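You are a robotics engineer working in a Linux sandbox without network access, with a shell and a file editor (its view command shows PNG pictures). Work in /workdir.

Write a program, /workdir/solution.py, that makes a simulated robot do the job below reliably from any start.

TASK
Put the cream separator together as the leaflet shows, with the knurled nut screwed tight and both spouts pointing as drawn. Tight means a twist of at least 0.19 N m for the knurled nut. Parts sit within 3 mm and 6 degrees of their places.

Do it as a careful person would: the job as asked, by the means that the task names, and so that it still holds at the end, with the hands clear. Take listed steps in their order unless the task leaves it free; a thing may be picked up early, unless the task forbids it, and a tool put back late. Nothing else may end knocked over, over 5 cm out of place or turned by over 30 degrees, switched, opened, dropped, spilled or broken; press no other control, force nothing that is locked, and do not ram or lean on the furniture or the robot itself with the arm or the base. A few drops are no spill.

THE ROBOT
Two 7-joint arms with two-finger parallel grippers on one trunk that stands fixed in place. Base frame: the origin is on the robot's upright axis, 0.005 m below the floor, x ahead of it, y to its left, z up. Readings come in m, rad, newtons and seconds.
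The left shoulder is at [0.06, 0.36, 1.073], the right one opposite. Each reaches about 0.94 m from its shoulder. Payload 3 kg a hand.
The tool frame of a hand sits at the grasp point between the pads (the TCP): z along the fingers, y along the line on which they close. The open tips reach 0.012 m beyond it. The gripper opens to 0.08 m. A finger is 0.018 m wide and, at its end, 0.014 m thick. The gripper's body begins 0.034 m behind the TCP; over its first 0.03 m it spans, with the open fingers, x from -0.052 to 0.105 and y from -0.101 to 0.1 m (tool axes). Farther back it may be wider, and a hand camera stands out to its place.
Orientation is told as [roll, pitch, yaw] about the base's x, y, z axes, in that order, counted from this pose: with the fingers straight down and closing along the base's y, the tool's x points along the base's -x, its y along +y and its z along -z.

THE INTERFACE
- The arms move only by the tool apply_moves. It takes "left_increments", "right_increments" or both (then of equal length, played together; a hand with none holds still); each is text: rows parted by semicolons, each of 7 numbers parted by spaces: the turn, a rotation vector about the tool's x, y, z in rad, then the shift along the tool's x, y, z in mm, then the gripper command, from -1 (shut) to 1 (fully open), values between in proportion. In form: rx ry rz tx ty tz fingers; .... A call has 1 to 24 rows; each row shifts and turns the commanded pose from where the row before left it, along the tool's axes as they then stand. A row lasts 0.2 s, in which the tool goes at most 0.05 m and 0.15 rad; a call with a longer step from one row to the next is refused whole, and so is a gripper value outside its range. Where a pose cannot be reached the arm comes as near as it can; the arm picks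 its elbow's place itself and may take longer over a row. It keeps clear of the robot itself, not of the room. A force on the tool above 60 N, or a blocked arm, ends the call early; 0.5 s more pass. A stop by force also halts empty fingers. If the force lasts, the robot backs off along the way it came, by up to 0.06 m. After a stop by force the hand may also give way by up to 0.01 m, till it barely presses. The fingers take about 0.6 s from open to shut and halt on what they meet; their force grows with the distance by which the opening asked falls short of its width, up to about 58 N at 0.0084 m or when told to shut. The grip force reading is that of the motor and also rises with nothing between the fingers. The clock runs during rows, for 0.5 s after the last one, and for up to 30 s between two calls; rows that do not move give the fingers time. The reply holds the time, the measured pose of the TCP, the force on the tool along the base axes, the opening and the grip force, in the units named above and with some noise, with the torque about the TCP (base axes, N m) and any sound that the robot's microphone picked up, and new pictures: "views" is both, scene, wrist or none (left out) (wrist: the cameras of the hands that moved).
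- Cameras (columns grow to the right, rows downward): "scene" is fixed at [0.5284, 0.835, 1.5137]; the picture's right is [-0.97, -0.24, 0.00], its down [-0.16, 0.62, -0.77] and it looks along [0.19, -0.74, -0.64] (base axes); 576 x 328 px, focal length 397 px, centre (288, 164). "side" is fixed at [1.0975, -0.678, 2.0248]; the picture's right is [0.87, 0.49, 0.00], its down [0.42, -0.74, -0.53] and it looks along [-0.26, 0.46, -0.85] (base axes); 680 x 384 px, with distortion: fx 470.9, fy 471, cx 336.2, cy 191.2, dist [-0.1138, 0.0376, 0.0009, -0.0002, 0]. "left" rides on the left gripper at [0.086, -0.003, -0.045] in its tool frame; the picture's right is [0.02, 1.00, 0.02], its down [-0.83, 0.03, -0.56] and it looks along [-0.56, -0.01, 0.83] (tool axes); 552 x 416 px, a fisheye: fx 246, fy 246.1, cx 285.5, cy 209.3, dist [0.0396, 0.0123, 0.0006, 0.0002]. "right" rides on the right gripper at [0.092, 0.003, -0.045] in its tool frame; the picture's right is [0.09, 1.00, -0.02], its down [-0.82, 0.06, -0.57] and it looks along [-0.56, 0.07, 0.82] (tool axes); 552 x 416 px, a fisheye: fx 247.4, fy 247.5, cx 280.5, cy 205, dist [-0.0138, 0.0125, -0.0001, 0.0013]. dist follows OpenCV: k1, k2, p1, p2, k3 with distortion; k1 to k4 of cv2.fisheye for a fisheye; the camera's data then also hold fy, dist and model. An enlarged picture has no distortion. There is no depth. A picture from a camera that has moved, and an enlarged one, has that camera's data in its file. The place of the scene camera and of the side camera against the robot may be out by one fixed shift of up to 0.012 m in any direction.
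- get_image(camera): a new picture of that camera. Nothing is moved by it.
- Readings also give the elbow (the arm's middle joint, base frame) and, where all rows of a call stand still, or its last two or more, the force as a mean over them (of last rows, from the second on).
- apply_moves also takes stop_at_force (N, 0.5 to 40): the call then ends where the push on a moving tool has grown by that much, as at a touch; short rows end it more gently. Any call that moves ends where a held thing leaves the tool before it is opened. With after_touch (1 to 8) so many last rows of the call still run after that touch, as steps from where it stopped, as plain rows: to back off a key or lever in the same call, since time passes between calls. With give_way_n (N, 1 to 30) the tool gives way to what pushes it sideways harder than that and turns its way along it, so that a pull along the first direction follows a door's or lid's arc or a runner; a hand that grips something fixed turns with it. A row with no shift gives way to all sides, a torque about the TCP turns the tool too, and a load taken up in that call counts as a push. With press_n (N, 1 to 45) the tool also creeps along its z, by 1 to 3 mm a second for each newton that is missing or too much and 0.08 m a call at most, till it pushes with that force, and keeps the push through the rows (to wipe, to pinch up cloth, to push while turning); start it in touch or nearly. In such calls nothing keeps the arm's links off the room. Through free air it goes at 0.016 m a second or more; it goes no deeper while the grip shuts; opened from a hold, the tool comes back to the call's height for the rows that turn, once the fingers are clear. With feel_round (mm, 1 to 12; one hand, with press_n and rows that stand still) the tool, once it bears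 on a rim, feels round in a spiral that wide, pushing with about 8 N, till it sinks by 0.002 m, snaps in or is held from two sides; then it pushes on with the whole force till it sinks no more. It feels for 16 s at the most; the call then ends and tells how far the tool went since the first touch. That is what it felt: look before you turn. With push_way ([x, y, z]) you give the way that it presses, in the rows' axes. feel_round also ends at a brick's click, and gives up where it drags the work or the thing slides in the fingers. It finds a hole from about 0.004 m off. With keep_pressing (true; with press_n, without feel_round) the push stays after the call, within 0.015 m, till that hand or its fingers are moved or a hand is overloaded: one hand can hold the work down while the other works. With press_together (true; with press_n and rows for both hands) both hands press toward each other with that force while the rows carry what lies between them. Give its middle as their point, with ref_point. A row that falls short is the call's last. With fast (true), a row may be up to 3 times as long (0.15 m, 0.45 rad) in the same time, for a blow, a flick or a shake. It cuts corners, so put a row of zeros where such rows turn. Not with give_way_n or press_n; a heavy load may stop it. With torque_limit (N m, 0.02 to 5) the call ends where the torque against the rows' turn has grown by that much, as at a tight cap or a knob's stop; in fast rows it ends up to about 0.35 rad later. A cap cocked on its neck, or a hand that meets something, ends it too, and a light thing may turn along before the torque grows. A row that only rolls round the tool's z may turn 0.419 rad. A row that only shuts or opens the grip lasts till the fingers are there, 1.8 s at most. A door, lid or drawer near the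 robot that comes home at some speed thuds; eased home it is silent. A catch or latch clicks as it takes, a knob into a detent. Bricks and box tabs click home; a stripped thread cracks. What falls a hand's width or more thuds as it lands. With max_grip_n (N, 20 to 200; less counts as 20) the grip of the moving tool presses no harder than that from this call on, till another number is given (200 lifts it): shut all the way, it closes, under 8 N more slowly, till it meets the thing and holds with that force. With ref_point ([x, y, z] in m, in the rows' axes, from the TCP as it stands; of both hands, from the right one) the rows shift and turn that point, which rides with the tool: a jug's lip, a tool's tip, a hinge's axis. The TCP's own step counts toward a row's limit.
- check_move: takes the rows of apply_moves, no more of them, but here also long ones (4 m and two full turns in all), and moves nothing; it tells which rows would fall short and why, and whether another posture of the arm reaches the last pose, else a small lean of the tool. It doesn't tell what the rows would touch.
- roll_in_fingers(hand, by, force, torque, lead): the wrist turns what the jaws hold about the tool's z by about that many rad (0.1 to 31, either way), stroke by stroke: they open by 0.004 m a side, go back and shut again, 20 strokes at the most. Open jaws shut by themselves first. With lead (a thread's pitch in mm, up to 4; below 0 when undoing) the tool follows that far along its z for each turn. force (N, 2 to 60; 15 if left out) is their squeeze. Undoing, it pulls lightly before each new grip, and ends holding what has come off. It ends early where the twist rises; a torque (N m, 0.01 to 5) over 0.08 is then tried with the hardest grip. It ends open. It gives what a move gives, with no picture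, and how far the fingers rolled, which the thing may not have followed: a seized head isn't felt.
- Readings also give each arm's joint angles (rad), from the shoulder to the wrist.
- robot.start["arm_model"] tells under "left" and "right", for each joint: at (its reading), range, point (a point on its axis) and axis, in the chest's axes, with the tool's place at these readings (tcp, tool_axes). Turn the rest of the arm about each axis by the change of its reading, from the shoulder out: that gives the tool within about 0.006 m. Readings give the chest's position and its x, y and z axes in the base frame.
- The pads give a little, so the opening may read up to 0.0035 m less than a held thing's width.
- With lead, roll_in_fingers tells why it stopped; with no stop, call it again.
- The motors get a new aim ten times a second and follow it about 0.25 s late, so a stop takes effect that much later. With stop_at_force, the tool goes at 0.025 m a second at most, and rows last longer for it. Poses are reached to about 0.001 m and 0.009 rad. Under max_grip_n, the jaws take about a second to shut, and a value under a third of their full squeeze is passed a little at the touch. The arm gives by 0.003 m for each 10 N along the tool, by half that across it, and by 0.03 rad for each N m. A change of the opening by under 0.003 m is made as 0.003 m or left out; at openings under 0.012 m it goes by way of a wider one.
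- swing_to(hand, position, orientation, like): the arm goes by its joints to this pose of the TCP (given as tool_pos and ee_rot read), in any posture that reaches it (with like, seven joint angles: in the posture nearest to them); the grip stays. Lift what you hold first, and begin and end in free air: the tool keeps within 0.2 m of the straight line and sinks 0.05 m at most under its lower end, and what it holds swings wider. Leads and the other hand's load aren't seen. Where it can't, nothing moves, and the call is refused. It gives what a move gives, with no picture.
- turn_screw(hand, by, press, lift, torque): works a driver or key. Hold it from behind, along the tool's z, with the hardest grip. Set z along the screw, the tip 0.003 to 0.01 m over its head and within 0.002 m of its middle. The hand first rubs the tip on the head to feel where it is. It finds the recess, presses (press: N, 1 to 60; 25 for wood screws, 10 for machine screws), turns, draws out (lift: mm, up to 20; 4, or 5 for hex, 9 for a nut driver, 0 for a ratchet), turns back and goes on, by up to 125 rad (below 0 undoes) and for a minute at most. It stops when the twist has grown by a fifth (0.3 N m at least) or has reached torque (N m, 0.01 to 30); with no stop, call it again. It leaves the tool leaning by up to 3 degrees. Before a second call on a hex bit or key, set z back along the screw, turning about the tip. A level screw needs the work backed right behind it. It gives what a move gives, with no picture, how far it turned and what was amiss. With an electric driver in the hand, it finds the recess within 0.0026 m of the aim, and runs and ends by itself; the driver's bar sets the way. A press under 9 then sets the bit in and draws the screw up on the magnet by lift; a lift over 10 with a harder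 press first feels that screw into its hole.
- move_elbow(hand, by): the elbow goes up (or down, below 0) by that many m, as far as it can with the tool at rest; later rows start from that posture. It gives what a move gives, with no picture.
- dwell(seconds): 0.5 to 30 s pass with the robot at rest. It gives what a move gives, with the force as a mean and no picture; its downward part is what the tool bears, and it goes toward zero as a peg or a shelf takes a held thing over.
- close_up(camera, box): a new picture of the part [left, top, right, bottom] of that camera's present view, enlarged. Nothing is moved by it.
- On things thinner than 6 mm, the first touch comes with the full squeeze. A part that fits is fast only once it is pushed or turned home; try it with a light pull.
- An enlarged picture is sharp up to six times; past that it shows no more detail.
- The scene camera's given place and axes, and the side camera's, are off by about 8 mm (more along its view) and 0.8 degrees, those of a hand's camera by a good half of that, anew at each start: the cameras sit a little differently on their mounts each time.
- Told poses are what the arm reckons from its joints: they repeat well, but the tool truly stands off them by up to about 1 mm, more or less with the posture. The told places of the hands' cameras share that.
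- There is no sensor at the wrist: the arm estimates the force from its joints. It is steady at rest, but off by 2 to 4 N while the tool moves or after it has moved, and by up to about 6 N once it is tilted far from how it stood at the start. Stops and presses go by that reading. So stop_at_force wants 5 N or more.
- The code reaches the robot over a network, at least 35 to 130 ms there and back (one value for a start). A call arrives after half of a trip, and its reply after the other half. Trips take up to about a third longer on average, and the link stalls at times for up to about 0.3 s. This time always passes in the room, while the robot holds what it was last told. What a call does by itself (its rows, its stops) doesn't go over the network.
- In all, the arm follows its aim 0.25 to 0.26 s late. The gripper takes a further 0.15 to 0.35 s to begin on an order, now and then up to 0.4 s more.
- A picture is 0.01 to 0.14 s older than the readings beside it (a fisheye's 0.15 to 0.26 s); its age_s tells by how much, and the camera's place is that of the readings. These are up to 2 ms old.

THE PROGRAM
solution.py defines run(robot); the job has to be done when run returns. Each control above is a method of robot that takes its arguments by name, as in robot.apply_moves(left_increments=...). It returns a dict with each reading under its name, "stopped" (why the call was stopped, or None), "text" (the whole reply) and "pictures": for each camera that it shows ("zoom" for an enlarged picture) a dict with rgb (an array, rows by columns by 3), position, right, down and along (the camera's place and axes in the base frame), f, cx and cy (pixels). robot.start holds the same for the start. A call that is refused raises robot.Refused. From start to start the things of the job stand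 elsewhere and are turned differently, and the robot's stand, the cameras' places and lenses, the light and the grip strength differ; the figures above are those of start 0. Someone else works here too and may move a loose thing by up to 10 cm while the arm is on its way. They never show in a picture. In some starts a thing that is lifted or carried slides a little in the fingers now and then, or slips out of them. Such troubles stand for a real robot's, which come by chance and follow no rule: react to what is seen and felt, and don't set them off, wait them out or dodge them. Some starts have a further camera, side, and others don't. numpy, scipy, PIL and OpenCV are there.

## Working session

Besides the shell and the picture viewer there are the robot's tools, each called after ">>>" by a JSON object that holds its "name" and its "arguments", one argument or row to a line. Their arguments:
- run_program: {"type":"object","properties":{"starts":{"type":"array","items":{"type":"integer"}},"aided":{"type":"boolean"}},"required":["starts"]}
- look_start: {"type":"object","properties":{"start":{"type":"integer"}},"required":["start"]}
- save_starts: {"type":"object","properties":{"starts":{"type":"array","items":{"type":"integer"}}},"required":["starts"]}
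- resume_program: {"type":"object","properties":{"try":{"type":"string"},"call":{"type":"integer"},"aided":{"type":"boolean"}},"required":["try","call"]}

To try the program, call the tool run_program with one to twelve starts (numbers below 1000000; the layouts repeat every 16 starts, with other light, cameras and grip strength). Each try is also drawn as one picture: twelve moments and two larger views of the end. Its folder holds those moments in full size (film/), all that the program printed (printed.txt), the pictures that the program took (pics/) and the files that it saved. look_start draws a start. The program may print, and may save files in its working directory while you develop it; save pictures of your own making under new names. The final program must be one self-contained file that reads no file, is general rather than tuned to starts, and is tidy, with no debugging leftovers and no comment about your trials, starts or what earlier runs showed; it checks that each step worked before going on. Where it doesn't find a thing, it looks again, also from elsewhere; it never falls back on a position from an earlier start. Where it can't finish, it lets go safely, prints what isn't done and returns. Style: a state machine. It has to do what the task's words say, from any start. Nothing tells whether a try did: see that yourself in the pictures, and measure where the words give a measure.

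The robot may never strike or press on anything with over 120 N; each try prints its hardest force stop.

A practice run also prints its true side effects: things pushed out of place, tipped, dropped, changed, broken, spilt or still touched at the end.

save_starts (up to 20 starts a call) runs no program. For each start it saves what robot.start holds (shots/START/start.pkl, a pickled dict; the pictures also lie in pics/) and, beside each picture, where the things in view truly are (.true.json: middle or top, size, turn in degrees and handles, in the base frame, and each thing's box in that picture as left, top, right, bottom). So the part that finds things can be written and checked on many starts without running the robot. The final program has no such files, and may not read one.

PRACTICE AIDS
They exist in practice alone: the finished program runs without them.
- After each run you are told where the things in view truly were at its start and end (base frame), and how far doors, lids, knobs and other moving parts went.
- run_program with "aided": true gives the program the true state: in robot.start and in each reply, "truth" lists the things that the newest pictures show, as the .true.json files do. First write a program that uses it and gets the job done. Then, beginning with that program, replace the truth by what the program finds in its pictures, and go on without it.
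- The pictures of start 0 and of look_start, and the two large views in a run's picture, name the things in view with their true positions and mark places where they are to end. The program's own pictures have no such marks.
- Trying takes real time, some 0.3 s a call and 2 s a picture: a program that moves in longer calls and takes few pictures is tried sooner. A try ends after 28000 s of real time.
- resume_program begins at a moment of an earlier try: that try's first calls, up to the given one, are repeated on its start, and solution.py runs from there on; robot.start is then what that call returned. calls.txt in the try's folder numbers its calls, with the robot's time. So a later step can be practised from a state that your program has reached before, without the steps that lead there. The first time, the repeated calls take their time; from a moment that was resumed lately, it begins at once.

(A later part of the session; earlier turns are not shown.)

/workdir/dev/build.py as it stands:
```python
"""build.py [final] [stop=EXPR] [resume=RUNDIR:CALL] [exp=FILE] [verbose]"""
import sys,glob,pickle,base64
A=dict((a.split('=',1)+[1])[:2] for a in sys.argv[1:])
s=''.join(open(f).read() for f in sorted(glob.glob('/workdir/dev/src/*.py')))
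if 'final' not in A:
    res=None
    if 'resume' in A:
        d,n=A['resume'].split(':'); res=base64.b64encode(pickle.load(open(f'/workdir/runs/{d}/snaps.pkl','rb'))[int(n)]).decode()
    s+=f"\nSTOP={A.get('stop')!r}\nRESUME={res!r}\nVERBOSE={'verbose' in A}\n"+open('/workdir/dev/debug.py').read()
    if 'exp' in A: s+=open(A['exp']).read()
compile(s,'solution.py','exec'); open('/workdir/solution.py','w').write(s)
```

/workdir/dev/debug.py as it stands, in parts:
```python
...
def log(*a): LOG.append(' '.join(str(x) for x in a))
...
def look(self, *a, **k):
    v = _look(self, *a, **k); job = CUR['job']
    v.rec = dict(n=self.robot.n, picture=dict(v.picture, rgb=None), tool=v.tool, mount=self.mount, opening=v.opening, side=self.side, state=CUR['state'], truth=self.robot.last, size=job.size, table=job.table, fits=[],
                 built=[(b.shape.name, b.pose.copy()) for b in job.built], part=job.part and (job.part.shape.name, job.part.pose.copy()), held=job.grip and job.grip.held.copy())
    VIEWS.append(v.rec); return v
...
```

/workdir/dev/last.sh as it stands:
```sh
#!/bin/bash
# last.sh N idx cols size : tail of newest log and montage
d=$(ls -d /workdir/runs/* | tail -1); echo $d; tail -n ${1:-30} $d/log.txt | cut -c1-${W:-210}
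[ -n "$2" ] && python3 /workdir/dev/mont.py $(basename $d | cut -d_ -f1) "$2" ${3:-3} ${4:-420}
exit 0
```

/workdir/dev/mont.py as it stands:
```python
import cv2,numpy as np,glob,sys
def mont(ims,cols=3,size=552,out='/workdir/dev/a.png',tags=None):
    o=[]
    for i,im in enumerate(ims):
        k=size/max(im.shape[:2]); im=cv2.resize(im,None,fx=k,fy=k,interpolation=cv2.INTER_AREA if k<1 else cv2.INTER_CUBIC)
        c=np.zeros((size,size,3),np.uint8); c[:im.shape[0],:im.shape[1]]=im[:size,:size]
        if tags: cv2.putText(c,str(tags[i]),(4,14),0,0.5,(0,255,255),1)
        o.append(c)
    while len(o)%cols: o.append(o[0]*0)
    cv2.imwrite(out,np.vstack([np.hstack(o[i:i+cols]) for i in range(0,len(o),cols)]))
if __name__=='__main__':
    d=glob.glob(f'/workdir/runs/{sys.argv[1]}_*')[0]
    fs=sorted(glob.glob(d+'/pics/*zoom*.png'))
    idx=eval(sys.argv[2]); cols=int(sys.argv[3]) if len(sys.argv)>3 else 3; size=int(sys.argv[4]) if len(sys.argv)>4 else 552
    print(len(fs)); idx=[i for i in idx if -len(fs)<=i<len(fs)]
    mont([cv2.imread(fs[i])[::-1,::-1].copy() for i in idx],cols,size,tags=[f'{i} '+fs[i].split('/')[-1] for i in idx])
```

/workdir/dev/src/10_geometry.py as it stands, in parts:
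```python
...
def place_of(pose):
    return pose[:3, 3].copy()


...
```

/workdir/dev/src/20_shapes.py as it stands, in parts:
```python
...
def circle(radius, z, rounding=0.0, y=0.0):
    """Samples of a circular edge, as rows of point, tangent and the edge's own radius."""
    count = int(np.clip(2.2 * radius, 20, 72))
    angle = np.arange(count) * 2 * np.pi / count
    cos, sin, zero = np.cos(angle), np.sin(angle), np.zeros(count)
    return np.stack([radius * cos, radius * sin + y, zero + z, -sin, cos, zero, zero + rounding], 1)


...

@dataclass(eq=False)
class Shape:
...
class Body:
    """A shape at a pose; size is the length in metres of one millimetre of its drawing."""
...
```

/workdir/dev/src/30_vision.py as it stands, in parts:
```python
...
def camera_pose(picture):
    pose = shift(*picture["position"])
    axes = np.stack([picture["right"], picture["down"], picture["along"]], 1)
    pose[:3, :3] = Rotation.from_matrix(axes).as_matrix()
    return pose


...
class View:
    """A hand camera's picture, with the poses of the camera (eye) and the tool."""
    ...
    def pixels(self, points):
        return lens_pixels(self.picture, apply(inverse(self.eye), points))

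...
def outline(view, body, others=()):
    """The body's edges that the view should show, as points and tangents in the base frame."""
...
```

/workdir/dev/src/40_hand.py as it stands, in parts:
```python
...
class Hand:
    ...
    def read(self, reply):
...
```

```bash
cd /workdir/dev && W=170 ./last.sh 200 | grep -v "^@.*\(choose\|carry\|let_go\|approach\)" | sed 's/ yaw [-0-9.None]* tilt/ tilt/'
```

```text
/workdir/runs/016_start0
    grip right yaw 174 lean 0.00 reach 0.177 room 0.016
    fit#106 1 rubber ring [ 678.4 -289.9  763.6] h0.0 t0.0 m0.81 TRUE-seen [-0.4 -0.1  0.6] tilt None z 0.768
    fit#109 1 rubber ring [ 678.5 -289.7  763.3] h0.0 t0.0 m0.67 TRUE-seen [-0.5 -0.3  0.9] tilt None z 0.768
    fit#109 2 rubber ring [ 678.3 -289.7  763.2] h0.0 t0.0 m0.67 TRUE-seen [-0.3 -0.3  1. ] tilt None z 0.768
@109 t170 r7 take rubber ring right
      #114  {'stop_at_force': 8} [ 675.6 -316.2  775. ] F [1.7, -0.9, 0.8] Tz -0.02 o 0.0159 0.1 
      #115  {'max_grip_n': 200} [ 675.6 -316.3  775.1] F [1.7, -0.9, 0.8] Tz -0.02 o 0.0036 0.3 
@117 t184 r29 line_up rubber ring right
    fit#121 1 bowl bottom [725.4  -2.4 816.4] h-1.6 t0.0 m0.48 TRUE-seen [-0.4 -0.6  0.8] tilt 0 z [0.817, 0.891]
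    in hand: shift [0. 0. 0.] turn [-0. -0. -0.]
@121 t187 r34 lower rubber ring right
      #126  {'stop_at_force': 6.0} [738.  -31.8 849.3] F [-1.0, 0.9, 1.1] Tz 0.16 o 0.0036 0.3 
@132 t199 r57 check rubber ring right
    fit#134 1 rubber ring [726.8  -3.  824.7] h28.4 t0.0 m0.67 TRUE-seen [-0.8 -0.   0.5] tilt None z 0.828
    fit#134 1 rubber ring [726.4  -2.8 824.5] h28.4 t0.7 m0.74 TRUE-seen [-0.4 -0.3  0.7] tilt None z 0.828
    grip right yaw 38 lean 0.00 reach 0.218 room 0.015
    fit#138 1 cone disc [ 615.1 -207.8  763.7] h0.0 t0.0 m0.79 TRUE-seen [-0.1 -0.2  0.4] tilt 0 z [0.764, 0.78]
    fit#141 1 cone disc [ 615.1 -207.9  763.4] h0.0 t0.0 m0.78 TRUE-seen [-0.1 -0.1  0.7] tilt 0 z [0.764, 0.78]
    fit#141 2 cone disc [ 615.3 -207.7  763.2] h0.0 t0.0 m0.76 TRUE-seen [-0.3 -0.3  0.9] tilt 0 z [0.764, 0.78]
@141 t211 r68 take cone disc right
      #146  {'stop_at_force': 8} [ 615.6 -208.1  772.9] F [1.1, 0.1, 2.2] Tz 0.13 o 0.064 0.1 
      #147  {'max_grip_n': 40} [ 615.9 -208.   773.2] F [1.1, 0.3, 2.9] Tz 0.14 o 0.0456 36.6 
@149 t222 r80 line_up cone disc right
    fit#151 1 cone disc [725.7  -4.5 919.6] h13.2 t1.0 m0.73 TRUE-seen [-0.5 -0.5  0.4] tilt 1 z [0.92, 0.937]
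    fit#153 1 bowl bottom [725.1  -2.9 816.4] h-1.6 t0.0 m0.51 TRUE-seen [-0.1 -0.1  0.8] tilt 0 z [0.817, 0.891]
    in hand: shift [ 0.3 -0.3  0.8] turn [ 0.9 -0.1 -0. ]
@153 t224 r84 lower cone disc right
      #158  {'stop_at_force': 6.0} [725.3  -2.8 858.5] F [1.4, 0.4, 0.6] Tz 0.08 o 0.0456 36.3 
@164 t236 r102 check cone disc right
    fit#167 1 cone disc [725.5  -1.9 824.9] h13.4 t0.0 m0.42 TRUE-seen [-0.5 -1.1  2.2] tilt 0 z [0.827, 0.843]
    fit#167 1 cone disc [725.1  -2.7 826.5] h13.4 t0.2 m0.73 TRUE-seen [-0.1 -0.3  0.5] tilt 0 z [0.827, 0.843]
    grip right yaw 30 lean 0.00 reach 0.241 room 0.011
    fit#170 1 cone disc [ 607.  -282.   763.7] h0.0 t0.0 m0.79 TRUE-seen [-0.  -0.   0.3] tilt 0 z [0.764, 0.78]
    fit#173 1 cone disc [ 607.  -282.2  763.4] h0.0 t0.0 m0.76 TRUE-seen [0.  0.2 0.6] tilt 0 z [0.764, 0.78]
    fit#173 2 cone disc [ 607.2 -282.   763.1] h0.0 t0.0 m0.71 TRUE-seen [-0.2 -0.   0.9] tilt 0 z [0.764, 0.78]
@173 t245 r110 take cone disc right
      #178  {'stop_at_force': 8} [ 607.7 -281.2  772.6] F [1.9, -0.6, 2.4] Tz 0.24 o 0.0634 0.0 
      #179  {'max_grip_n': 40} [ 607.6 -281.3  772.5] F [2.0, -0.5, 1.7] Tz 0.16 o 0.0456 35.0 
@181 t258 r122 line_up cone disc right
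    fit#183 1 cone disc [725.8  -3.5 921. ] h13.1 t0.4 m0.74 TRUE-seen [ 0.2 -0.5  1. ] tilt 0 z [0.922, 0.938]
    fit#185 1 bowl bottom [725.   -2.8 816.4] h-1.6 t0.0 m0.49 TRUE-seen [ 0.  -0.2  0.8] tilt 0 z [0.817, 0.891]
    in hand: shift [ 0.6 -0.3  0.2] turn [-0.3  0.1  0. ]
@185 t260 r126 lower cone disc right
      #190  {'stop_at_force': 6.0} [724.9  -2.3 858.8] F [1.3, 0.1, 1.4] Tz 0.3 o 0.0456 35.4 
@196 t271 r142 check cone disc right
    fit#199 1 cone disc [725.9  -1.6 827.8] h13.4 t0.0 m0.31 TRUE-seen [-0.9 -1.4 -0.7] tilt 0 z [0.827, 0.843]
    fit#199 1 cone disc [725.   -2.2 829.5] h13.4 t0.9 m0.52 TRUE-seen [-0.1 -0.8 -2.5] tilt 0 z [0.827, 0.843]
    grip right yaw -75 lean 0.00 reach 0.254 room 0.015
    fit#202 1 cone disc [ 599.  -356.6  763.8] h0.0 t0.0 m0.78 TRUE-seen [-0.  -0.4  0.2] tilt 0 z [0.764, 0.78]
    fit#205 1 cone disc [ 598.7 -356.4  763.6] h0.0 t0.0 m0.75 TRUE-seen [ 0.3 -0.6  0.4] tilt 0 z [0.764, 0.78]
    fit#205 2 cone disc [ 598.8 -356.7  763.4] h0.0 t0.0 m0.59 TRUE-seen [ 0.2 -0.3  0.7] tilt 0 z [0.764, 0.78]
@205 t282 r152 take cone disc right
      #210  {'stop_at_force': 8} [ 598.9 -356.9  771.9] F [0.4, 0.4, 1.9] Tz 0.16 o 0.0627 0.0 
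      #211  {'max_grip_n': 40} [ 598.9 -356.9  772. ] F [0.3, 0.4, 1.8] Tz 0.16 o 0.0467 34.1 
@213 t296 r166 line_up cone disc right
    fit#215 1 cone disc [725.4  -4.7 920.1] h28.1 t0.6 m0.73 TRUE-seen [ 0.7 -0.3  0.9] tilt 0 z [0.921, 0.937]
    fit#217 1 bowl bottom [724.9  -2.7 816.4] h-1.6 t0.0 m0.52 TRUE-seen [ 0.1 -0.3  0.8] tilt 0 z [0.817, 0.891]
    in hand: shift [ 0.3 -0.3 -0.5] turn [-0.1 -0.2 -0. ]
@217 t298 r170 lower cone disc right
      #221  {'stop_at_force': 6.0} [724.9  -2.7 858.3] F [0.8, 0.4, 1.5] Tz 0.22 o 0.0467 33.8 
@227 t308 r186 check cone disc right
    fit#230 1 cone disc [726.3  -4.2 830.7] h28.4 t0.0 m0.24 TRUE-seen [-1.3  2.2  0.3] tilt 0 z [0.831, 0.847]
    fit#230 1 cone disc [725.2  -3.1 833. ] h28.4 t1.7 m0.46 TRUE-seen [-0.3  1.3 -2. ] tilt 0 z [0.831, 0.847]
    grip right yaw 128 lean 0.00 reach 0.257 room 0.015
    fit#234 1 cone disc [ 591.  -430.9  763.8] h0.0 t0.0 m0.79 TRUE-seen [-0.  -0.1  0.3] tilt 0 z [0.764, 0.78]
    fit#237 1 cone disc [ 590.8 -430.6  763.4] h0.0 t0.0 m0.75 TRUE-seen [ 0.2 -0.4  0.6] tilt 0 z [0.764, 0.78]
    fit#237 2 cone disc [ 590.8 -430.7  763.4] h0.0 t0.0 m0.74 TRUE-seen [ 0.2 -0.3  0.6] tilt 0 z [0.764, 0.78]
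@237 t321 r197 take cone disc right
      #242  {'stop_at_force': 8} [ 591.5 -431.2  772.8] F [0.3, -0.5, 1.4] Tz 0.22 o 0.0627 0.0 
      #243  {'max_grip_n': 40} [ 590.3 -431.   772.9] F [1.2, -0.4, 1.1] Tz 0.22 o 0.0464 34.1 
@245 t335 r211 line_up cone disc right
    fit#247 1 cone disc [725.7  -3.6 919.8] h28.1 t0.5 m0.68 TRUE-seen [ 0.2 -0.4  1.2] tilt 0 z [0.921, 0.937]
    fit#249 1 bowl bottom [725.3  -2.6 816.4] h-1.6 t0.0 m0.50 TRUE-seen [-0.3 -0.4  0.8] tilt 0 z [0.817, 0.891]
    in hand: shift [-0.7 -0.3  0.5] turn [-0.7 -0.5  0. ]
@249 t337 r214 lower cone disc right
      #254  {'stop_at_force': 6.0} [726.6  -2.2 858.9] F [0.2, -0.7, 1.7] Tz 0.19 o 0.0464 34.2 
@260 t348 r239 check cone disc right
    fit#263 1 cone disc [722.3  -1.3 833.7] h28.4 t0.0 m0.16 TRUE-seen [ 2.7 -0.7  2.3] tilt 0 z [0.836, 0.852]
    fit#263 1 cone disc [724.4  -2.1 836.6] h28.4 t2.7 m0.48 TRUE-seen [ 0.9 -0.  -0.6] tilt 0 z [0.836, 0.852]
    grip right yaw 0 lean 0.00 reach 0.155 room 0.018
    fit#267 1 top disc [ 686.5 -215.6  763.6] h0.0 t0.0 m0.81 TRUE-seen [-0.5 -0.4 -0.1] tilt 0 z [0.764, 0.793]
    fit#270 1 top disc [ 686.5 -215.4  763.4] h0.0 t0.0 m0.81 TRUE-seen [-0.5 -0.6  0.1] tilt 0 z [0.764, 0.793]
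    fit#270 2 top disc [ 686.6 -215.5  763.4] h0.0 t0.0 m0.80 TRUE-seen [-0.6 -0.5  0.2] tilt 0 z [0.764, 0.793]
@270 t360 r249 take top disc right
      #275  {'stop_at_force': 8} [ 686.2 -215.7  793.5] F [1.4, -0.5, -0.1] Tz 0.31 o 0.045 0.1 
      #276  {'max_grip_n': 40} [ 686.  -215.8  793.1] F [1.0, -1.4, -0.2] Tz 0.25 o 0.0267 39.2 
@278 t371 r259 line_up top disc right
    fit#280 1 top disc [725.7  -4.1 920.1] h13.4 t0.4 m0.75 TRUE-seen [0.2 0.1 1.4] tilt 0 z [0.921, 0.95]
    fit#282 1 bowl bottom [724.9  -2.7 816.4] h-1.6 t0.0 m0.48 TRUE-seen [ 0.1 -0.3  0.8] tilt 0 z [0.817, 0.891]
    in hand: shift [-0.5 -0.3  0.4] turn [-0.2  0.4  0. ]
@282 t373 r262 lower top disc right
      #287  {'stop_at_force': 6.0} [724.2  -2.7 875.3] F [1.1, 0.4, 0.8] Tz 0.15 o 0.0267 38.5 stopped in row 20 (right hand): touch
      #289  {'stop_at_force': 6.0} [725.   -2.5 875.2] F [0.5, 0.2, 1.0] Tz 0.28 o 0.0267 38.8 stopped in row 4 (right hand): touch
      #291  {'stop_at_force': 6.0} [724.3  -2.3 875.3] F [0.6, -1.4, 0.7] Tz 0.14 o 0.0267 38.7 stopped in row 4 (right hand): touch
      #293  {'stop_at_force': 6.0} [724.7  -2.2 875.2] F [1.2, 0.1, 1.3] Tz 0.16 o 0.0267 38.6 stopped in row 4 (right hand): touch
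      #295  {'stop_at_force': 6.0} [724.9  -2.2 875. ] F [0.8, -0.2, 0.3] Tz 0.12 o 0.0267 38.8 stopped in row 4 (right hand): touch
@298 t392 r329 check top disc right
    fit#301 1 top disc [724.1  -2.4 836.7] h13.4 t0.0 m0.32 TRUE-seen [0.9 0.4 7.9] tilt 0 z [0.844, 0.874]
    fit#301 1 top disc [724.3  -2.4 837.3] h13.4 t2.7 m0.37 TRUE-seen [1.4 0.5 7.3] tilt 0 z [0.844, 0.874]
    grip right yaw -173 lean 0.15 reach 0.019 room 0.033
    fit#305 1 bowl hood [ 840.2 -152.4  745.2] h0.0 t0.0 m0.74 TRUE-seen [-0.2  0.4 -0.1] tilt 0 z [0.745, 0.795]
    fit#308 1 bowl hood [ 840.4 -152.2  744.8] h0.0 t0.0 m0.70 TRUE-seen [-0.4  0.2  0.3] tilt 0 z [0.745, 0.795]
    fit#308 2 bowl hood [ 840.2 -152.3  744.5] h0.0 t0.0 m0.65 TRUE-seen [-0.2  0.3  0.6] tilt 0 z [0.745, 0.795]
@308 t405 r340 take bowl hood right
      #313  {'stop_at_force': 8} [ 840.9 -152.   793. ] F [1.6, -1.5, 1.4] Tz 0.36 o 0.0516 0.0 
      #314  {'max_grip_n': 40} [ 841.2 -153.1  792.9] F [1.4, -2.2, 1.1] Tz 0.42 o 0.0354 34.4 
@316 t416 r350 line_up bowl hood right
    fit#318 1 bowl hood [724.8  -3.8 920.3] h13.5 t0.1 m0.82 TRUE-seen [ 0.1 -0.2  0.8] tilt 0 z [0.921, 0.971]
    fit#320 1 bowl bottom [724.9  -3.1 816.4] h-1.6 t0.0 m0.53 TRUE-seen [0.1 0.1 0.8] tilt 0 z [0.817, 0.891]
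    in hand: shift [-0.9 -0.4 -0.2] turn [ 0.  -0.3  0. ]
@320 t418 r354 lower bowl hood right
      #322  {'stop_at_force': 6.0} [727.5  -2.9 881.4] F [0.0, 0.1, 1.3] Tz 0.17 o 0.0352 34.2 stopped in row 23 (right hand): touch
      #324  {'stop_at_force': 6.0} [727.6  -3.  881.4] F [0.2, -0.9, 1.8] Tz 0.16 o 0.0352 34.4 stopped in row 4 (right hand): touch
      #326  {'stop_at_force': 6.0} [727.9  -2.8 881.6] F [1.7, -0.2, 1.9] Tz 0.01 o 0.0352 34.8 stopped in row 4 (right hand): touch
      #328  {'stop_at_force': 6.0} [727.7  -2.8 881. ] F [1.2, -1.4, 1.8] Tz 0.09 o 0.0352 33.1 stopped in row 4 (right hand): touch
      #330  {'stop_at_force': 6.0} [727.5  -2.7 881.2] F [1.0, -1.2, 0.8] Tz 0.23 o 0.0351 33.6 stopped in row 4 (right hand): touch
@333 t436 r451 check bowl hood right
    fit#336 1 bowl hood [724.1  -3.1 828.3] h13.4 t0.0 m0.26 TRUE-seen [0.9 0.1 4.8] tilt 2 z [0.831, 0.884]
    fit#336 1 bowl hood [723.8  -3.1 828.5] h13.4 t0.6 m0.27 TRUE-seen [0.9 0.1 4.6] tilt 2 z [0.831, 0.884]
    grip right yaw -67 lean 0.00 reach 0.175 room 0.013
    fit#340 1 knurled nut [ 677.1 -377.8  754.7] h0.0 t0.0 m0.58 TRUE-seen [-0.1 -0.2  0.4] tilt 0 z [0.755, 0.767]
    fit#343 1 knurled nut [ 676.9 -377.6  754.7] h0.0 t0.0 m0.49 TRUE-seen [ 0.1 -0.4  0.3] tilt 0 z [0.755, 0.767]
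    fit#343 2 knurled nut [ 677.  -377.7  754.6] h0.0 t0.0 m0.49 TRUE-seen [-0.  -0.3  0.4] tilt 0 z [0.755, 0.767]
@343 t452 r463 take knurled nut right
      #348  {'stop_at_force': 8} [ 677.1 -377.8  768.9] F [1.7, 0.3, 0.3] Tz 0.14 o 0.049 0.1 
      #349  {'max_grip_n': 40} [ 677.1 -378.   768.8] F [1.6, 0.3, 0.5] Tz 0.1 o 0.0326 34.3 
@351 t464 r474 line_up knurled nut right
    fit#353 1 knurled nut [725.1  -4.2 920.4] h28.1 t0.6 m0.64 TRUE-seen [-0.1  0.1  0.7] tilt 0 z [0.921, 0.933]
    fit#355 1 bowl bottom [724.9  -2.5 816.4] h-1.6 t0.0 m0.64 TRUE-seen [ 0.1 -0.5  0.8] tilt 0 z [0.817, 0.891]
    in hand: shift [-0.3 -0.4  0.8] turn [ 0.7 -0.3  0. ]
@355 t467 r478 lower knurled nut right
      #360  {'stop_at_force': 6.0} [724.9  -2.6 898.1] F [1.5, -1.8, 1.1] Tz 0.3 o 0.0322 32.8 stopped in row 8 (right hand): touch
```

```bash
cd /workdir/dev && cat > show.py <<'EOF'
"""show.py RUN "call numbers" cols size [raw] : pictures of those looks with the last fit drawn"""
import sys,glob,pickle,cv2,numpy as np,json,os
from mont import mont
G={}
exec(''.join(open(f).read() for f in sorted(glob.glob('/workdir/dev/src/*.py'))).replace('@dataclass','@dataclass'),sys.modules['__main__'].__dict__ if __name__=='__main__' else globals())
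ALL={s.name:s for s in list(globals().values()) if isinstance(s,Shape)}
def load(run):
    d=glob.glob(f'/workdir/runs/{run}*')[0]; V=pickle.load(open(d+'/views.pkl','rb'))
    fs=sorted(glob.glob(d+'/pics/*.json'),key=lambda f:int(os.path.basename(f).split('_')[0])); J=[json.load(open(f)) for f in fs]; k=0
    for r in V:
        p=r['picture']
        for i in range(k,len(fs)):
            j=J[i]
            if np.allclose(j['position'],p['position'],atol=2e-5) and abs(j['f']-p['f'])<0.01 and abs(j['cx']-p['cx'])<0.01: r['file']=fs[i][:-4]+'png'; k=i+1; break
    return V
def view_of(r):
    return View(dict(r['picture'],rgb=cv2.imread(r['file'])[...,::-1].copy()),r['tool'],r['mount'],r['opening'])
def draw(v,bodies,others=()):
    im=v.picture['rgb'][...,::-1].copy()
    for b in bodies:
        for p in v.pixels(outline(v,b,others)[0]): cv2.circle(im,tuple(int(x*16) for x in p),16,(0,255,0),-1,cv2.LINE_AA,4)
    return im[::-1,::-1].copy()
if __name__=='__main__':
    V=load(sys.argv[1]); ns=eval(sys.argv[2]); ims=[];tags=[]
    for r in V:
        if r['n'] in ns and 'file' in r:
            v=view_of(r); bs=[];ot=[]
            if r['fits'] and 'raw' not in sys.argv:
                f=r['fits'][-1]; bs=[Body(ALL[f[0]],f[1],f[2])]; ot=[Body(ALL[n],p,f[2]) for n,p in f[4]]
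            ims.append(draw(v,bs,ot)); tags.append('%d %s'%(r['n'],r['state']))
    mont(ims,int(sys.argv[3]),int(sys.argv[4]),tags=tags)
EOF
python3 show.py 016 "[263,301,336,355]" 4 400 raw
```

```text
(no output)
```

View /workdir/dev/a.png

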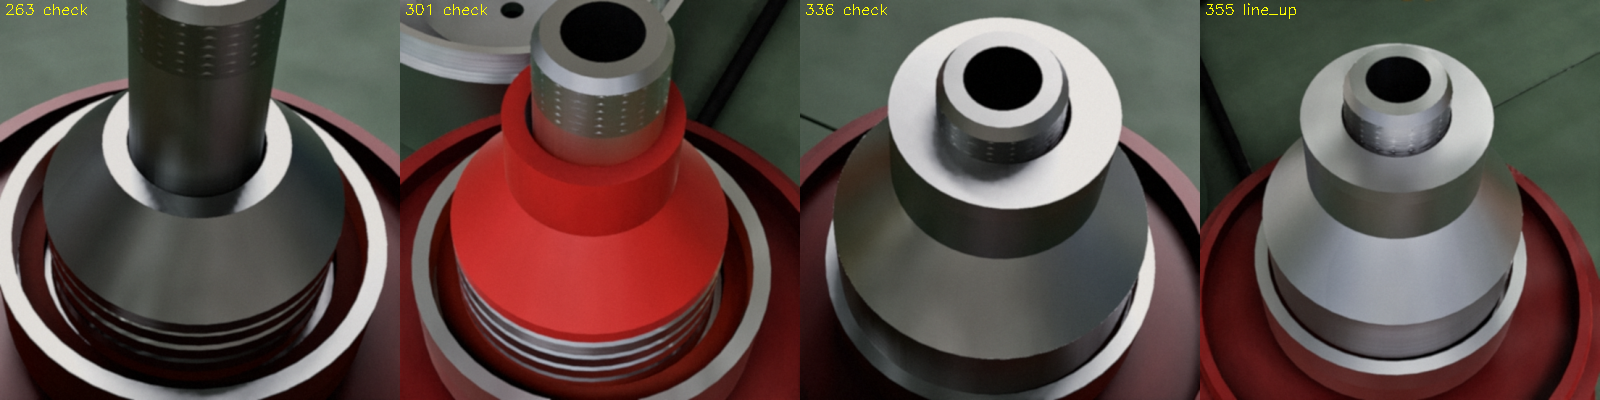

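```bash
cd /workdir/dev && cat > x2.py <<'EOF'
def experiment(job, spy):
    hand, part, grip = job.hand, job.part, job.grip
    def tr():
        hand.look(place_of(hand.pose),0.04)
        for t in spy.last:
            if t['name'] in ('knurled nut','bowl hood','bowl bottom'): log('   ', t['name'], t['centre'], t['yaw'], t['tilt'], t['foot_top_z'], {k:v for k,v in t.items() if k not in('name','centre','yaw','tilt','foot_top_z','box','size')})
    tr()
    for i in range(5):
        r=hand.read(spy.roll_in_fingers(hand='right', by=6.283, force=20, torque=0.26, lead=2.0))
        if i==0: log(sorted(r.keys()))
        tr()
        if 'no stop' not in r['text'] and i>1: break
EOF
python3 build.py resume=016_start0:360 exp=x2.py
```

```text
(no output)
```

>>> {"name": "resume_program", "arguments": {
  "try": "016_start0",
  "call": 360,
  "aided": true
}}

```text
start 0: the program ran to its end; ended at 568 s after 11 calls; force stops 0; side effects: the hand isn't clear of sep top disc; picture: runs/017_start0/film.png
truly, at the start (base frame, m): bowl bottom middle [0.596, 0.047, 0.782], turned -91.0 degrees; rubber ring middle [0.678, -0.29, 0.766]; cone disc middle [0.615, -0.208, 0.772], turned -163.0 degrees; cone disc middle [0.607, -0.282, 0.772], turned -16.0 degrees; cone disc middle [0.599, -0.357, 0.772], turned -140.0 degrees; cone disc middle [0.591, -0.431, 0.772], turned -45.0 degrees; top disc middle [0.686, -0.216, 0.778], turned -99.0 degrees; bowl hood middle [0.84, -0.152, 0.77], turned -92.0 degrees; milk spout middle [0.634, 0.315, 0.771], turned -94.0 degrees; cream spout middle [0.887, -0.294, 0.763], turned 75.0 degrees; float chamber middle [0.856, 0.061, 0.768], turned -142.0 degrees; float middle [0.578, 0.174, 0.76], turned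 -109.0 degrees; milk tank middle [0.849, 0.412, 0.784], turned -86.0 degrees; tap plug middle [0.648, -0.453, 0.796], turned -130.0 degrees; knurled nut middle [0.677, -0.378, 0.761], turned 103.0 degrees; drying board middle [0.639, -0.323, 0.763], turned -96.0 degrees
truly, at the end (base frame, m): bowl bottom middle [0.725, -0.003, 0.854], turned -100.0 degrees; rubber ring middle [0.726, -0.003, 0.827]; cone disc middle [0.725, -0.003, 0.835], turned -161.0 degrees; cone disc middle [0.725, -0.003, 0.839], turned -11.0 degrees; cone disc middle [0.725, -0.003, 0.844], turned -131.0 degrees; cone disc middle [0.725, -0.003, 0.848], turned -11.0 degrees; top disc middle [0.725, -0.003, 0.859], turned -101.0 degrees; bowl hood middle [0.725, -0.003, 0.854], turned -86.0 degrees; milk spout middle [0.634, 0.315, 0.771], turned -94.0 degrees; cream spout middle [0.887, -0.294, 0.763], turned 75.0 degrees; float chamber middle [0.856, 0.061, 0.768], turned -142.0 degrees; float middle [0.578, 0.174, 0.76], turned -109.0 degrees; milk tank middle [0.849, 0.412, 0.784], turned -86.0 degrees; tap plug middle [0.648, -0.453, 0.796], turned -130.0 degrees; knurled nut middle [0.725, -0.003, 0.886], turned 118.0 degrees; leaflet middle [1.069, 0.094, 0.868], turned -94.0 degrees
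done 8, real 518 s
```

```bash
cd /workdir/dev && W=700 ./last.sh 40
```

```text
/workdir/runs/017_start0
    bowl bottom [0.725, -0.003, 0.854] -94.0 0 [0.817, 0.891] {}
    bowl hood [0.725, -0.003, 0.854] -85.0 0 [0.829, 0.879] {}
    knurled nut [0.725, -0.003, 0.89] 128.0 0 [0.884, 0.896] {}
      #363 roll_in_fingers {'hand': 'right', 'by': 6.283, 'force': 20, 'torque': 0.26, 'lead': 2.0} [724.8  -3.2 896.1] F [1.7, -1.9, 0.1] Tz 0.1 o 0.0501 0.2 fingers rolled: 6.283 | strokes: 3
['chest axes', 'chest position', 'clock', 'fingers rolled', 'left_ee_rot', 'left_elbow', 'left_grip_force', 'left_joint angles', 'left_mean force', 'left_opening', 'left_tool_pos', 'left_torque', 'left_wrist_force', 'pictures', 'right_ee_rot', 'right_elbow', 'right_grip_force', 'right_joint angles', 'right_mean force', 'right_opening', 'right_tool_pos', 'right_torque', 'right_wrist_force', 'stopped', 'strokes', 'text', 'truth']
    bowl bottom [0.725, -0.003, 0.854] -101.0 0 [0.817, 0.891] {}
    bowl hood [0.725, -0.002, 0.854] -90.0 0 [0.829, 0.879] {}
    knurled nut [0.725, -0.003, 0.889] 118.0 0 [0.883, 0.895] {}
      #366 roll_in_fingers {'hand': 'right', 'by': 6.283, 'force': 20, 'torque': 0.26, 'lead': 2.0} [724.3  -2.9 895.4] F [1.1, -0.4, 0.6] Tz 0.18 o 0.0481 0.0 fingers rolled: 6.283 | strokes: 3
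    bowl bottom [0.725, -0.003, 0.854] -100.0 0 [0.817, 0.891] {}
    bowl hood [0.725, -0.002, 0.854] -89.0 0 [0.828, 0.879] {}
    knurled nut [0.725, -0.003, 0.887] 118.0 0 [0.881, 0.893] {}
      #369 roll_in_fingers {'hand': 'right', 'by': 6.283, 'force': 20, 'torque': 0.26, 'lead': 2.0} [724.5  -3.2 894.5] F [1.0, -0.9, 0.1] Tz 0.07 o 0.048 0.0 fingers rolled: 6.283 | strokes: 3
    bowl bottom [0.725, -0.003, 0.854] -100.0 0 [0.817, 0.891] {}
    bowl hood [0.725, -0.003, 0.854] -86.0 0 [0.828, 0.879] {}
    knurled nut [0.725, -0.003, 0.886] 118.0 0 [0.88, 0.892] {}
```

```bash
cd /workdir/dev && cat > x2.py <<'EOF'
def experiment(job, spy):
    hand, part, grip = job.hand, job.part, job.grip
    def tr():
        hand.look(place_of(hand.pose),0.04)
        for t in spy.last:
            if t['name'] in ('knurled nut','bowl bottom'): log('   ', t['name'], t['centre'], t['yaw'], t['tilt'], t['foot_top_z'])
    for i in range(3):
        r=hand.read(spy.roll_in_fingers(hand='right', by=12.0 if i==0 else 2.0, force=20, torque=0.26, lead=1.5))
        log({k:v for k,v in r.items() if k not in ('truth','text','pictures') and not k.startswith(('left','right','chest'))})
        tr()
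EOF
python3 build.py resume=016_start0:360 exp=x2.py
```

```text
(no output)
```

>>> {"name": "resume_program", "arguments": {
  "try": "017_start0",
  "call": 371,
  "aided": true
}}

```text
start 0: the program ran to its end; ended at 629 s after 9 calls; force stops 0; side effects: the hand isn't clear of sep top disc; picture: runs/018_start0/film.png
truly, at the start (base frame, m): bowl bottom middle [0.596, 0.047, 0.782], turned -91.0 degrees; rubber ring middle [0.678, -0.29, 0.766]; cone disc middle [0.615, -0.208, 0.772], turned -163.0 degrees; cone disc middle [0.607, -0.282, 0.772], turned -16.0 degrees; cone disc middle [0.599, -0.357, 0.772], turned -140.0 degrees; cone disc middle [0.591, -0.431, 0.772], turned -45.0 degrees; top disc middle [0.686, -0.216, 0.778], turned -99.0 degrees; bowl hood middle [0.84, -0.152, 0.77], turned -92.0 degrees; milk spout middle [0.634, 0.315, 0.771], turned -94.0 degrees; cream spout middle [0.887, -0.294, 0.763], turned 75.0 degrees; float chamber middle [0.856, 0.061, 0.768], turned -142.0 degrees; float middle [0.578, 0.174, 0.76], turned -109.0 degrees; milk tank middle [0.849, 0.412, 0.784], turned -86.0 degrees; tap plug middle [0.648, -0.453, 0.796], turned -130.0 degrees; knurled nut middle [0.677, -0.378, 0.761], turned 103.0 degrees; drying board middle [0.639, -0.323, 0.763], turned -96.0 degrees
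truly, at the end (base frame, m): bowl bottom middle [0.725, -0.003, 0.854], turned -100.0 degrees; bowl hood middle [0.725, -0.003, 0.854], turned -84.0 degrees; milk spout middle [0.634, 0.315, 0.771], turned -94.0 degrees; cream spout middle [0.887, -0.294, 0.763], turned 75.0 degrees; float chamber middle [0.856, 0.061, 0.768], turned -142.0 degrees; float middle [0.578, 0.174, 0.76], turned -109.0 degrees; milk tank middle [0.849, 0.412, 0.784], turned -86.0 degrees; tap plug middle [0.648, -0.453, 0.796], turned -130.0 degrees; knurled nut middle [0.725, -0.003, 0.885], turned -44.0 degrees; leaflet middle [1.069, 0.094, 0.868], turned -94.0 degrees; drying board middle [0.639, -0.323, 0.763], turned -96.0 degrees
done 8, real 288 s
```

```bash
cd /workdir/dev && W=700 ./last.sh 40
```

```text
/workdir/runs/018_start0
      #361 roll_in_fingers {'hand': 'right', 'by': 12.0, 'force': 20, 'torque': 0.26, 'lead': 1.5} [724.2  -3.4 894.6] F [0.8, -1.2, -0.4] Tz 0.15 o 0.0481 0.0 fingers rolled: 2.775 | strokes: 3 | stopped: the twist at the wrist rose to the torque asked for
{'stopped': 'the twist at the wrist rose to the torque asked for', 'clock': 595.9, 'fingers rolled': 2.775, 'strokes': 3}
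    bowl bottom [0.725, -0.003, 0.854] -101.0 0 [0.817, 0.891]
    knurled nut [0.725, -0.003, 0.885] -44.0 0 [0.879, 0.891]
      #364 roll_in_fingers {'hand': 'right', 'by': 2.0, 'force': 20, 'torque': 0.26, 'lead': 1.5} [723.8  -3.1 894.7] F [0.6, -0.6, -0.3] Tz 0.05 o 0.0484 0.0 fingers rolled: 0.035 | strokes: 2 | stopped: the twist at the wrist rose to the torque asked for
{'stopped': 'the twist at the wrist rose to the torque asked for', 'clock': 611.3, 'fingers rolled': 0.035, 'strokes': 2}
    bowl bottom [0.725, -0.003, 0.854] -101.0 0 [0.817, 0.891]
    knurled nut [0.725, -0.003, 0.885] -44.0 0 [0.879, 0.891]
      #367 roll_in_fingers {'hand': 'right', 'by': 2.0, 'force': 20, 'torque': 0.26, 'lead': 1.5} [723.4  -2.7 894.9] F [1.2, -0.7, 0.7] Tz 0.27 o 0.0501 0.2 fingers rolled: 0.506 | strokes: 2 | stopped: the twist at the wrist rose to the torque asked for
{'stopped': 'the twist at the wrist rose to the torque asked for', 'clock': 628.4, 'fingers rolled': 0.506, 'strokes': 2}
    bowl bottom [0.725, -0.003, 0.854] -100.0 0 [0.817, 0.891]
    knurled nut [0.725, -0.003, 0.885] -44.0 0 [0.879, 0.891]
```

```bash
cd /workdir/dev && cat > x2.py <<'EOF'
def experiment(job, spy):
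    hand, part, grip = job.hand, job.part, job.grip
    def tr():
        hand.look(place_of(hand.pose),0.04)
        log('   ', [(t['yaw'], t['foot_top_z']) for t in spy.last if t['name'] in ('knurled nut','bowl bottom')])
    for i,tq in enumerate((0.05,0.1,0.15,0.2,0.26,0.32,0.4,0.5,0.65,0.8,1.0)):
        r=hand.read(spy.roll_in_fingers(hand='right', by=12.0 if i==0 else 3.0, force=20, torque=tq, lead=1.5))
        tr()
        if 'crack' in r['text']: break
EOF
python3 build.py resume=016_start0:360 exp=x2.py
```

```text
(no output)
```

>>> {"name": "resume_program", "arguments": {
  "try": "017_start0",
  "call": 371,
  "aided": true
}}

```text
start 0: the program ran to its end; ended at 847 s after 33 calls; force stops 0; side effects: the hand isn't clear of sep top disc; picture: runs/019_start0/film.png
truly, at the start (base frame, m): bowl bottom middle [0.596, 0.047, 0.782], turned -91.0 degrees; rubber ring middle [0.678, -0.29, 0.766]; cone disc middle [0.615, -0.208, 0.772], turned -163.0 degrees; cone disc middle [0.607, -0.282, 0.772], turned -16.0 degrees; cone disc middle [0.599, -0.357, 0.772], turned -140.0 degrees; cone disc middle [0.591, -0.431, 0.772], turned -45.0 degrees; top disc middle [0.686, -0.216, 0.778], turned -99.0 degrees; bowl hood middle [0.84, -0.152, 0.77], turned -92.0 degrees; milk spout middle [0.634, 0.315, 0.771], turned -94.0 degrees; cream spout middle [0.887, -0.294, 0.763], turned 75.0 degrees; float chamber middle [0.856, 0.061, 0.768], turned -142.0 degrees; float middle [0.578, 0.174, 0.76], turned -109.0 degrees; milk tank middle [0.849, 0.412, 0.784], turned -86.0 degrees; tap plug middle [0.648, -0.453, 0.796], turned -130.0 degrees; knurled nut middle [0.677, -0.378, 0.761], turned 103.0 degrees; drying board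 middle [0.639, -0.323, 0.763], turned -96.0 degrees
truly, at the end (base frame, m): bowl bottom middle [0.725, -0.003, 0.854], turned -101.0 degrees; bowl hood middle [0.724, -0.003, 0.854], turned -61.0 degrees; milk spout middle [0.634, 0.315, 0.771], turned -94.0 degrees; cream spout middle [0.887, -0.294, 0.763], turned 75.0 degrees; float chamber middle [0.856, 0.061, 0.768], turned -142.0 degrees; float middle [0.578, 0.174, 0.76], turned -109.0 degrees; milk tank middle [0.849, 0.412, 0.784], turned -86.0 degrees; tap plug middle [0.648, -0.453, 0.796], turned -130.0 degrees; knurled nut middle [0.725, -0.003, 0.885], turned -44.0 degrees; leaflet middle [1.069, 0.094, 0.868], turned -94.0 degrees; drying board middle [0.639, -0.323, 0.763], turned -96.0 degrees
done 8, real 1328 s
```

```bash
cd /workdir/dev && W=700 ./last.sh 40 | sed "s/roll_in_fingers {'hand': 'right', //; s/'force': 20, //; s/the twist at the wrist //"
```

```text
/workdir/runs/019_start0
      #361 'by': 12.0, 'torque': 0.05, 'lead': 1.5} [725.3  -2.8 893.8] F [1.8, -2.1, 0.8] Tz 0.17 o 0.0485 0.0 fingers rolled: 2.339 | strokes: 5 | stopped: rose to the torque asked for
    [(-97.0, [0.817, 0.891]), (-26.0, [0.879, 0.891])]
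      #364 'by': 3.0, 'torque': 0.1, 'lead': 1.5} [725.1  -2.7 893.8] F [1.0, -0.5, 0.4] Tz 0.22 o 0.0501 0.1 fingers rolled: 0.209 | strokes: 2 | stopped: rose to the torque asked for
    [(-97.0, [0.817, 0.891]), (-38.0, [0.879, 0.891])]
      #367 'by': 3.0, 'torque': 0.15, 'lead': 1.5} [725.   -2.8 893.9] F [0.5, -0.6, 0.0] Tz 0.29 o 0.0481 0.0 fingers rolled: 0.035 | strokes: 2 | stopped: rose to the torque asked for
    [(-102.0, [0.817, 0.891]), (-45.0, [0.879, 0.891])]
      #370 'by': 3.0, 'torque': 0.2, 'lead': 1.5} [725.1  -2.7 894.1] F [-0.1, -2.0, 0.1] Tz 0.21 o 0.0481 0.1 fingers rolled: 0.035 | strokes: 2 | stopped: rose to the torque asked for
    [(-103.0, [0.817, 0.891]), (-46.0, [0.879, 0.891])]
      #373 'by': 3.0, 'torque': 0.26, 'lead': 1.5} [725.2  -2.8 894.2] F [0.8, -1.2, -0.3] Tz 0.03 o 0.0484 0.1 fingers rolled: 0.035 | strokes: 2 | stopped: rose to the torque asked for
    [(-102.0, [0.817, 0.891]), (-46.0, [0.879, 0.891])]
      #376 'by': 3.0, 'torque': 0.32, 'lead': 1.5} [725.1  -2.7 894. ] F [1.0, -0.3, 0.3] Tz 0.25 o 0.0502 0.0 fingers rolled: 2.705 | strokes: 4 | stopped: rose to the torque asked for
    [(-101.0, [0.817, 0.891]), (-44.0, [0.879, 0.891])]
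      #379 'by': 3.0, 'torque': 0.4, 'lead': 1.5} [725.2  -2.8 893.9] F [-0.3, -2.3, -0.2] Tz 0.15 o 0.0489 0.2 fingers rolled: 2.304 | strokes: 4 | stopped: rose to the torque asked for
    [(-101.0, [0.817, 0.891]), (-44.0, [0.879, 0.891])]
      #382 'by': 3.0, 'torque': 0.5, 'lead': 1.5} [725.6  -2.4 893.7] F [-0.2, -0.9, -0.2] Tz 0.06 o 0.0513 0.0 fingers rolled: 3.002 | strokes: 2
    [(-101.0, [0.817, 0.891]), (-44.0, [0.879, 0.891])]
      #385 'by': 3.0, 'torque': 0.65, 'lead': 1.5} [724.5  -2.7 894.1] F [-0.3, -2.2, -0.5] Tz 0.18 o 0.0513 0.0 fingers rolled: 3.002 | strokes: 3
    [(-101.0, [0.817, 0.891]), (-44.0, [0.879, 0.891])]
      #388 'by': 3.0, 'torque': 0.8, 'lead': 1.5} [724.3  -2.4 893.6] F [1.0, -0.3, 0.4] Tz 0.14 o 0.0481 0.0 fingers rolled: 3.002 | strokes: 4
    [(-101.0, [0.817, 0.891]), (-45.0, [0.879, 0.891])]
      #391 'by': 3.0, 'torque': 1.0, 'lead': 1.5} [724.5  -2.7 893.5] F [0.1, -1.6, 0.4] Tz 0.12 o 0.0501 0.0 fingers rolled: 3.002 | strokes: 3
    [(-101.0, [0.817, 0.891]), (-44.0, [0.879, 0.891])]
```

```bash
cd /workdir/runs; for d in 005* 006*; do echo $d $(stat -c %y $d/solution.py | cut -c12-19) $(stat -c %y $d/pics/000_left.png | cut -c12-19) $(stat -c %y $d/film.png | cut -c12-19) $(tail -1 $d/calls.txt) $(tail -c 60 $d/printed.txt | tr '\n' ' '); done; for d in 004* 007* 01*; do echo $d $(stat -c %y $d/film.png | cut -c9-19); done; du -sh /workdir/runs; df -h /workdir | tail -1
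```

```text
005_start0 16:59:14 00:00:00 00:00:00 4 3.4 s get_image ] F [-0.2, -0.4, 0.5] T [0.12, -0.02, 0.25] o 0.08 0.1 None
005_start5 16:59:21 00:00:00 00:00:00 4 4.8 s get_image ] F [0.5, 2.1, 0.4] T [-0.17, -0.04, -0.07] o 0.08 0.2 None
006_start0 17:01:26 00:00:00 00:00:00 34 43.0 s close_up [ 0.718 -0.018 0.745]
006_start10 17:01:26 00:00:00 00:00:00 34 37.9 s close_up [ 0.739 -0.132 0.734]
006_start2 17:01:09 00:00:00 00:00:00 34 41.8 s close_up [0.688 0.072 0.746]
006_start5 17:01:04 00:00:00 00:00:00 34 40.6 s close_up [ 0.673 -0.201 0.749]
006_start7 17:01:10 00:00:00 00:00:00 34 41.2 s close_up [ 0.727 -0.138 0.737]
006_start9 17:01:10 00:00:00 00:00:00 34 42.6 s close_up [0.709 0.093 0.737]
004_start0 01 00:00:00
007_start0 01 00:00:00
010_start0 01 00:00:00
011_start0 01 00:00:00
012_start0 01 00:00:00
013_start0 01 00:00:00
014_start0 01 00:00:00
015_start0 01 00:00:00
016_start0 01 00:00:00
017_start0 01 00:00:00
018_start0 01 00:00:00
019_start0 01 00:00:00
341M	/workdir/runs
/dev/vda        252G  1.8G   80G   3% /
```

```bash
cd /workdir/runs && ls 016_start0/film; python3 -c "
import cv2
im=cv2.imread('016_start0/film.png'); print(im.shape)"; ls ../start0 ../start0/pics; ls /workdir
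```

```text
00_0s.png
01_30s.png
02_54s.png
03_81s.png
04_106s.png
05_143s.png
06_167s.png
07_211s.png
08_262s.png
09_335s.png
10_401s.png
11_472s.png
(1000, 1280, 3)
../start0:
pics

../start0/pics:
000_left.json
000_left.png
000_right.json
000_right.png
000_scene.json
000_scene.png
000_side.json
000_side.png
dev
pics
runs
shots
solution.py
start0
```

View /workdir/start0/pics/000_side.png

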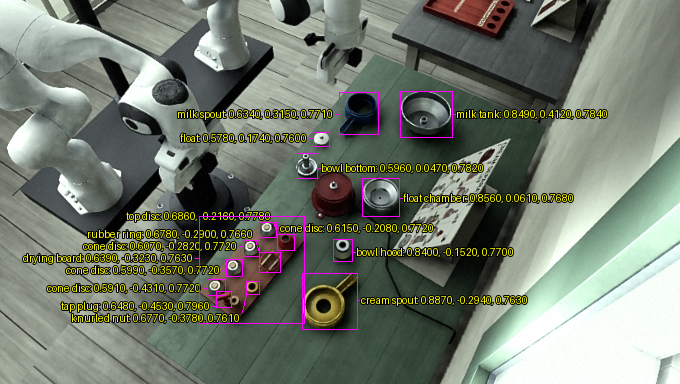

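```bash
cd /workdir/dev && cat e3.py | tail -14; python3 - <<'EOF'
import glob,cv2
from mont import mont
fs=sorted(glob.glob('/workdir/runs/006_start2/pics/*.png')); print([f.split('/')[-1][:-4] for f in fs])
mont([cv2.imread(f)[::-1,::-1].copy() for f in fs[-3:]],3,520)
EOF
```

```text
    B=rough_base(g,g.saved[-1]); print(B)
    for h in ('left','right'):
        o='left' if h=='right' else 'right'
        g.go(o,*park[o])
        X=B+[0,0,0.07]
        for yaw,tilt,d in ((0,0.3,0.3),(1.2,0,0.22),(0,0,0.2),(-1.2,0,0.22)):
            g.go(h,*g.view(h,X,d,yaw,tilt)); g.note(robot.dwell(seconds=0.5))
            g.zoom(h,X,0.1 if tilt else 0.075,'base')
        if h=='left':
            g.go(h,B+[0.08,0.1,0.33],down(0,-0.2)); g.note(robot.dwell(seconds=0.5))
            r=g.note(robot.get_image(camera=h)); g.saved.append(dict(r['pictures'][h],cam=h,pose=g.pose(h),truth=r['truth'],tag='leaf'))
            g.zoom(h,B+[0.3,0.08,0.06],0.14,'leafzoom')
    g.saved.append(dict(tag='mount',mount={h:{k:v for k,v in m.items() if k!='rgb'} for h,m in g.mount.items()},B=B))
    g.dump()
['000_left', '000_right', '000_scene', '000_side', '003_left', '004_right', '009_zoom', '013_zoom', '016_zoom', '020_zoom', '023_left', '024_zoom', '029_zoom', '033_zoom', '036_zoom', '040_zoom']
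```

View /workdir/dev/a.png

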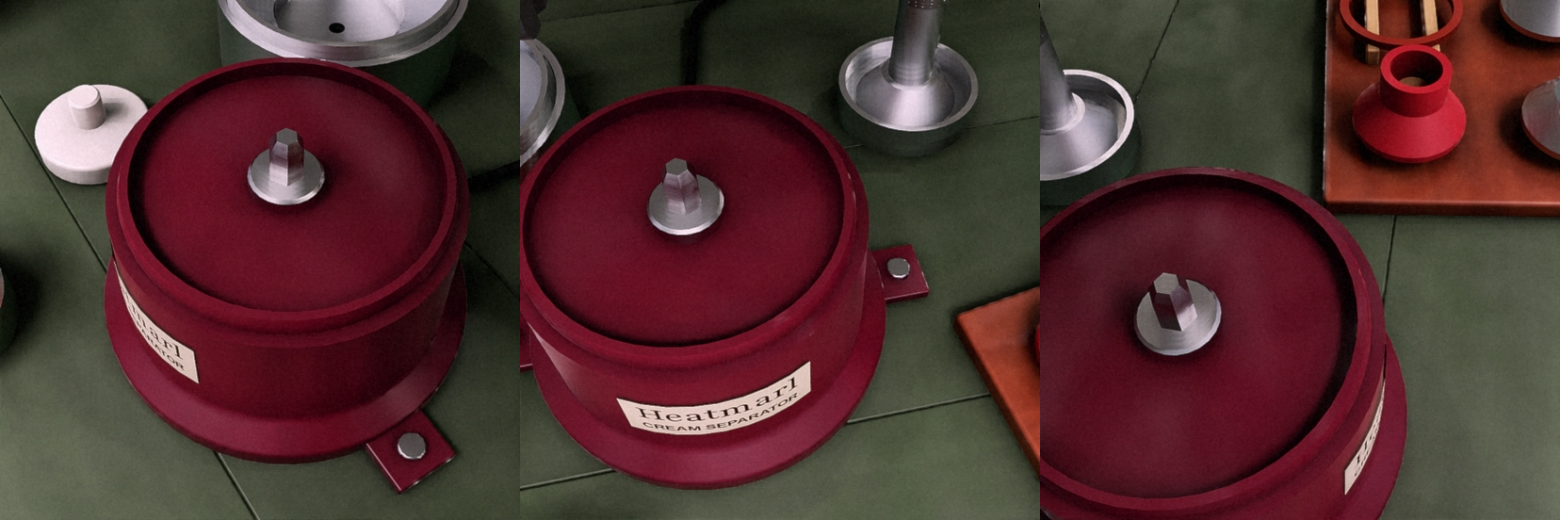

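```bash
cd /workdir/dev && python3 - <<'EOF'
import glob,cv2,pickle
from mont import mont
ims=[]
for s in (0,2,5,7,9,10):
    S=pickle.load(open(f'/workdir/runs/006_start{s}/pics.pkl','rb'))
    p=[x for x in S if x['tag']=='leafzoom'][0]; q=[x for x in S if x['tag']=='leaf'][0]
    print(s,[ (t['centre'],t['size'],t['yaw'],t['foot_top_z']) for t in q['truth'] if t['name']=='leaflet'], p['position'])
    ims.append(p['rgb'][::-1,::-1,::-1].copy())
mont(ims,3,460)
EOF
```

```text
0 [([1.069, 0.094, 0.868], [0.39, 0.179, 0.247], -94.0, [0.745, 0.991])] [0.7041 0.081  1.1018]
2 [([1.055, 0.254, 0.877], [0.416, 0.191, 0.263], -76.0, [0.746, 1.009])] [0.6705 0.174  1.1059]
5 [([0.996, -0.111, 0.877], [0.405, 0.186, 0.256], -103.0, [0.749, 1.005])] [ 0.5883 -0.1806  1.0596]
7 [] [ 0.6335 -0.1145  1.0567]
9 [([1.063, 0.145, 0.881], [0.453, 0.208, 0.286], -78.0, [0.737, 1.024])] [0.6948 0.1929 1.0983]
10 [] [ 0.637  -0.1021  1.0568]
```

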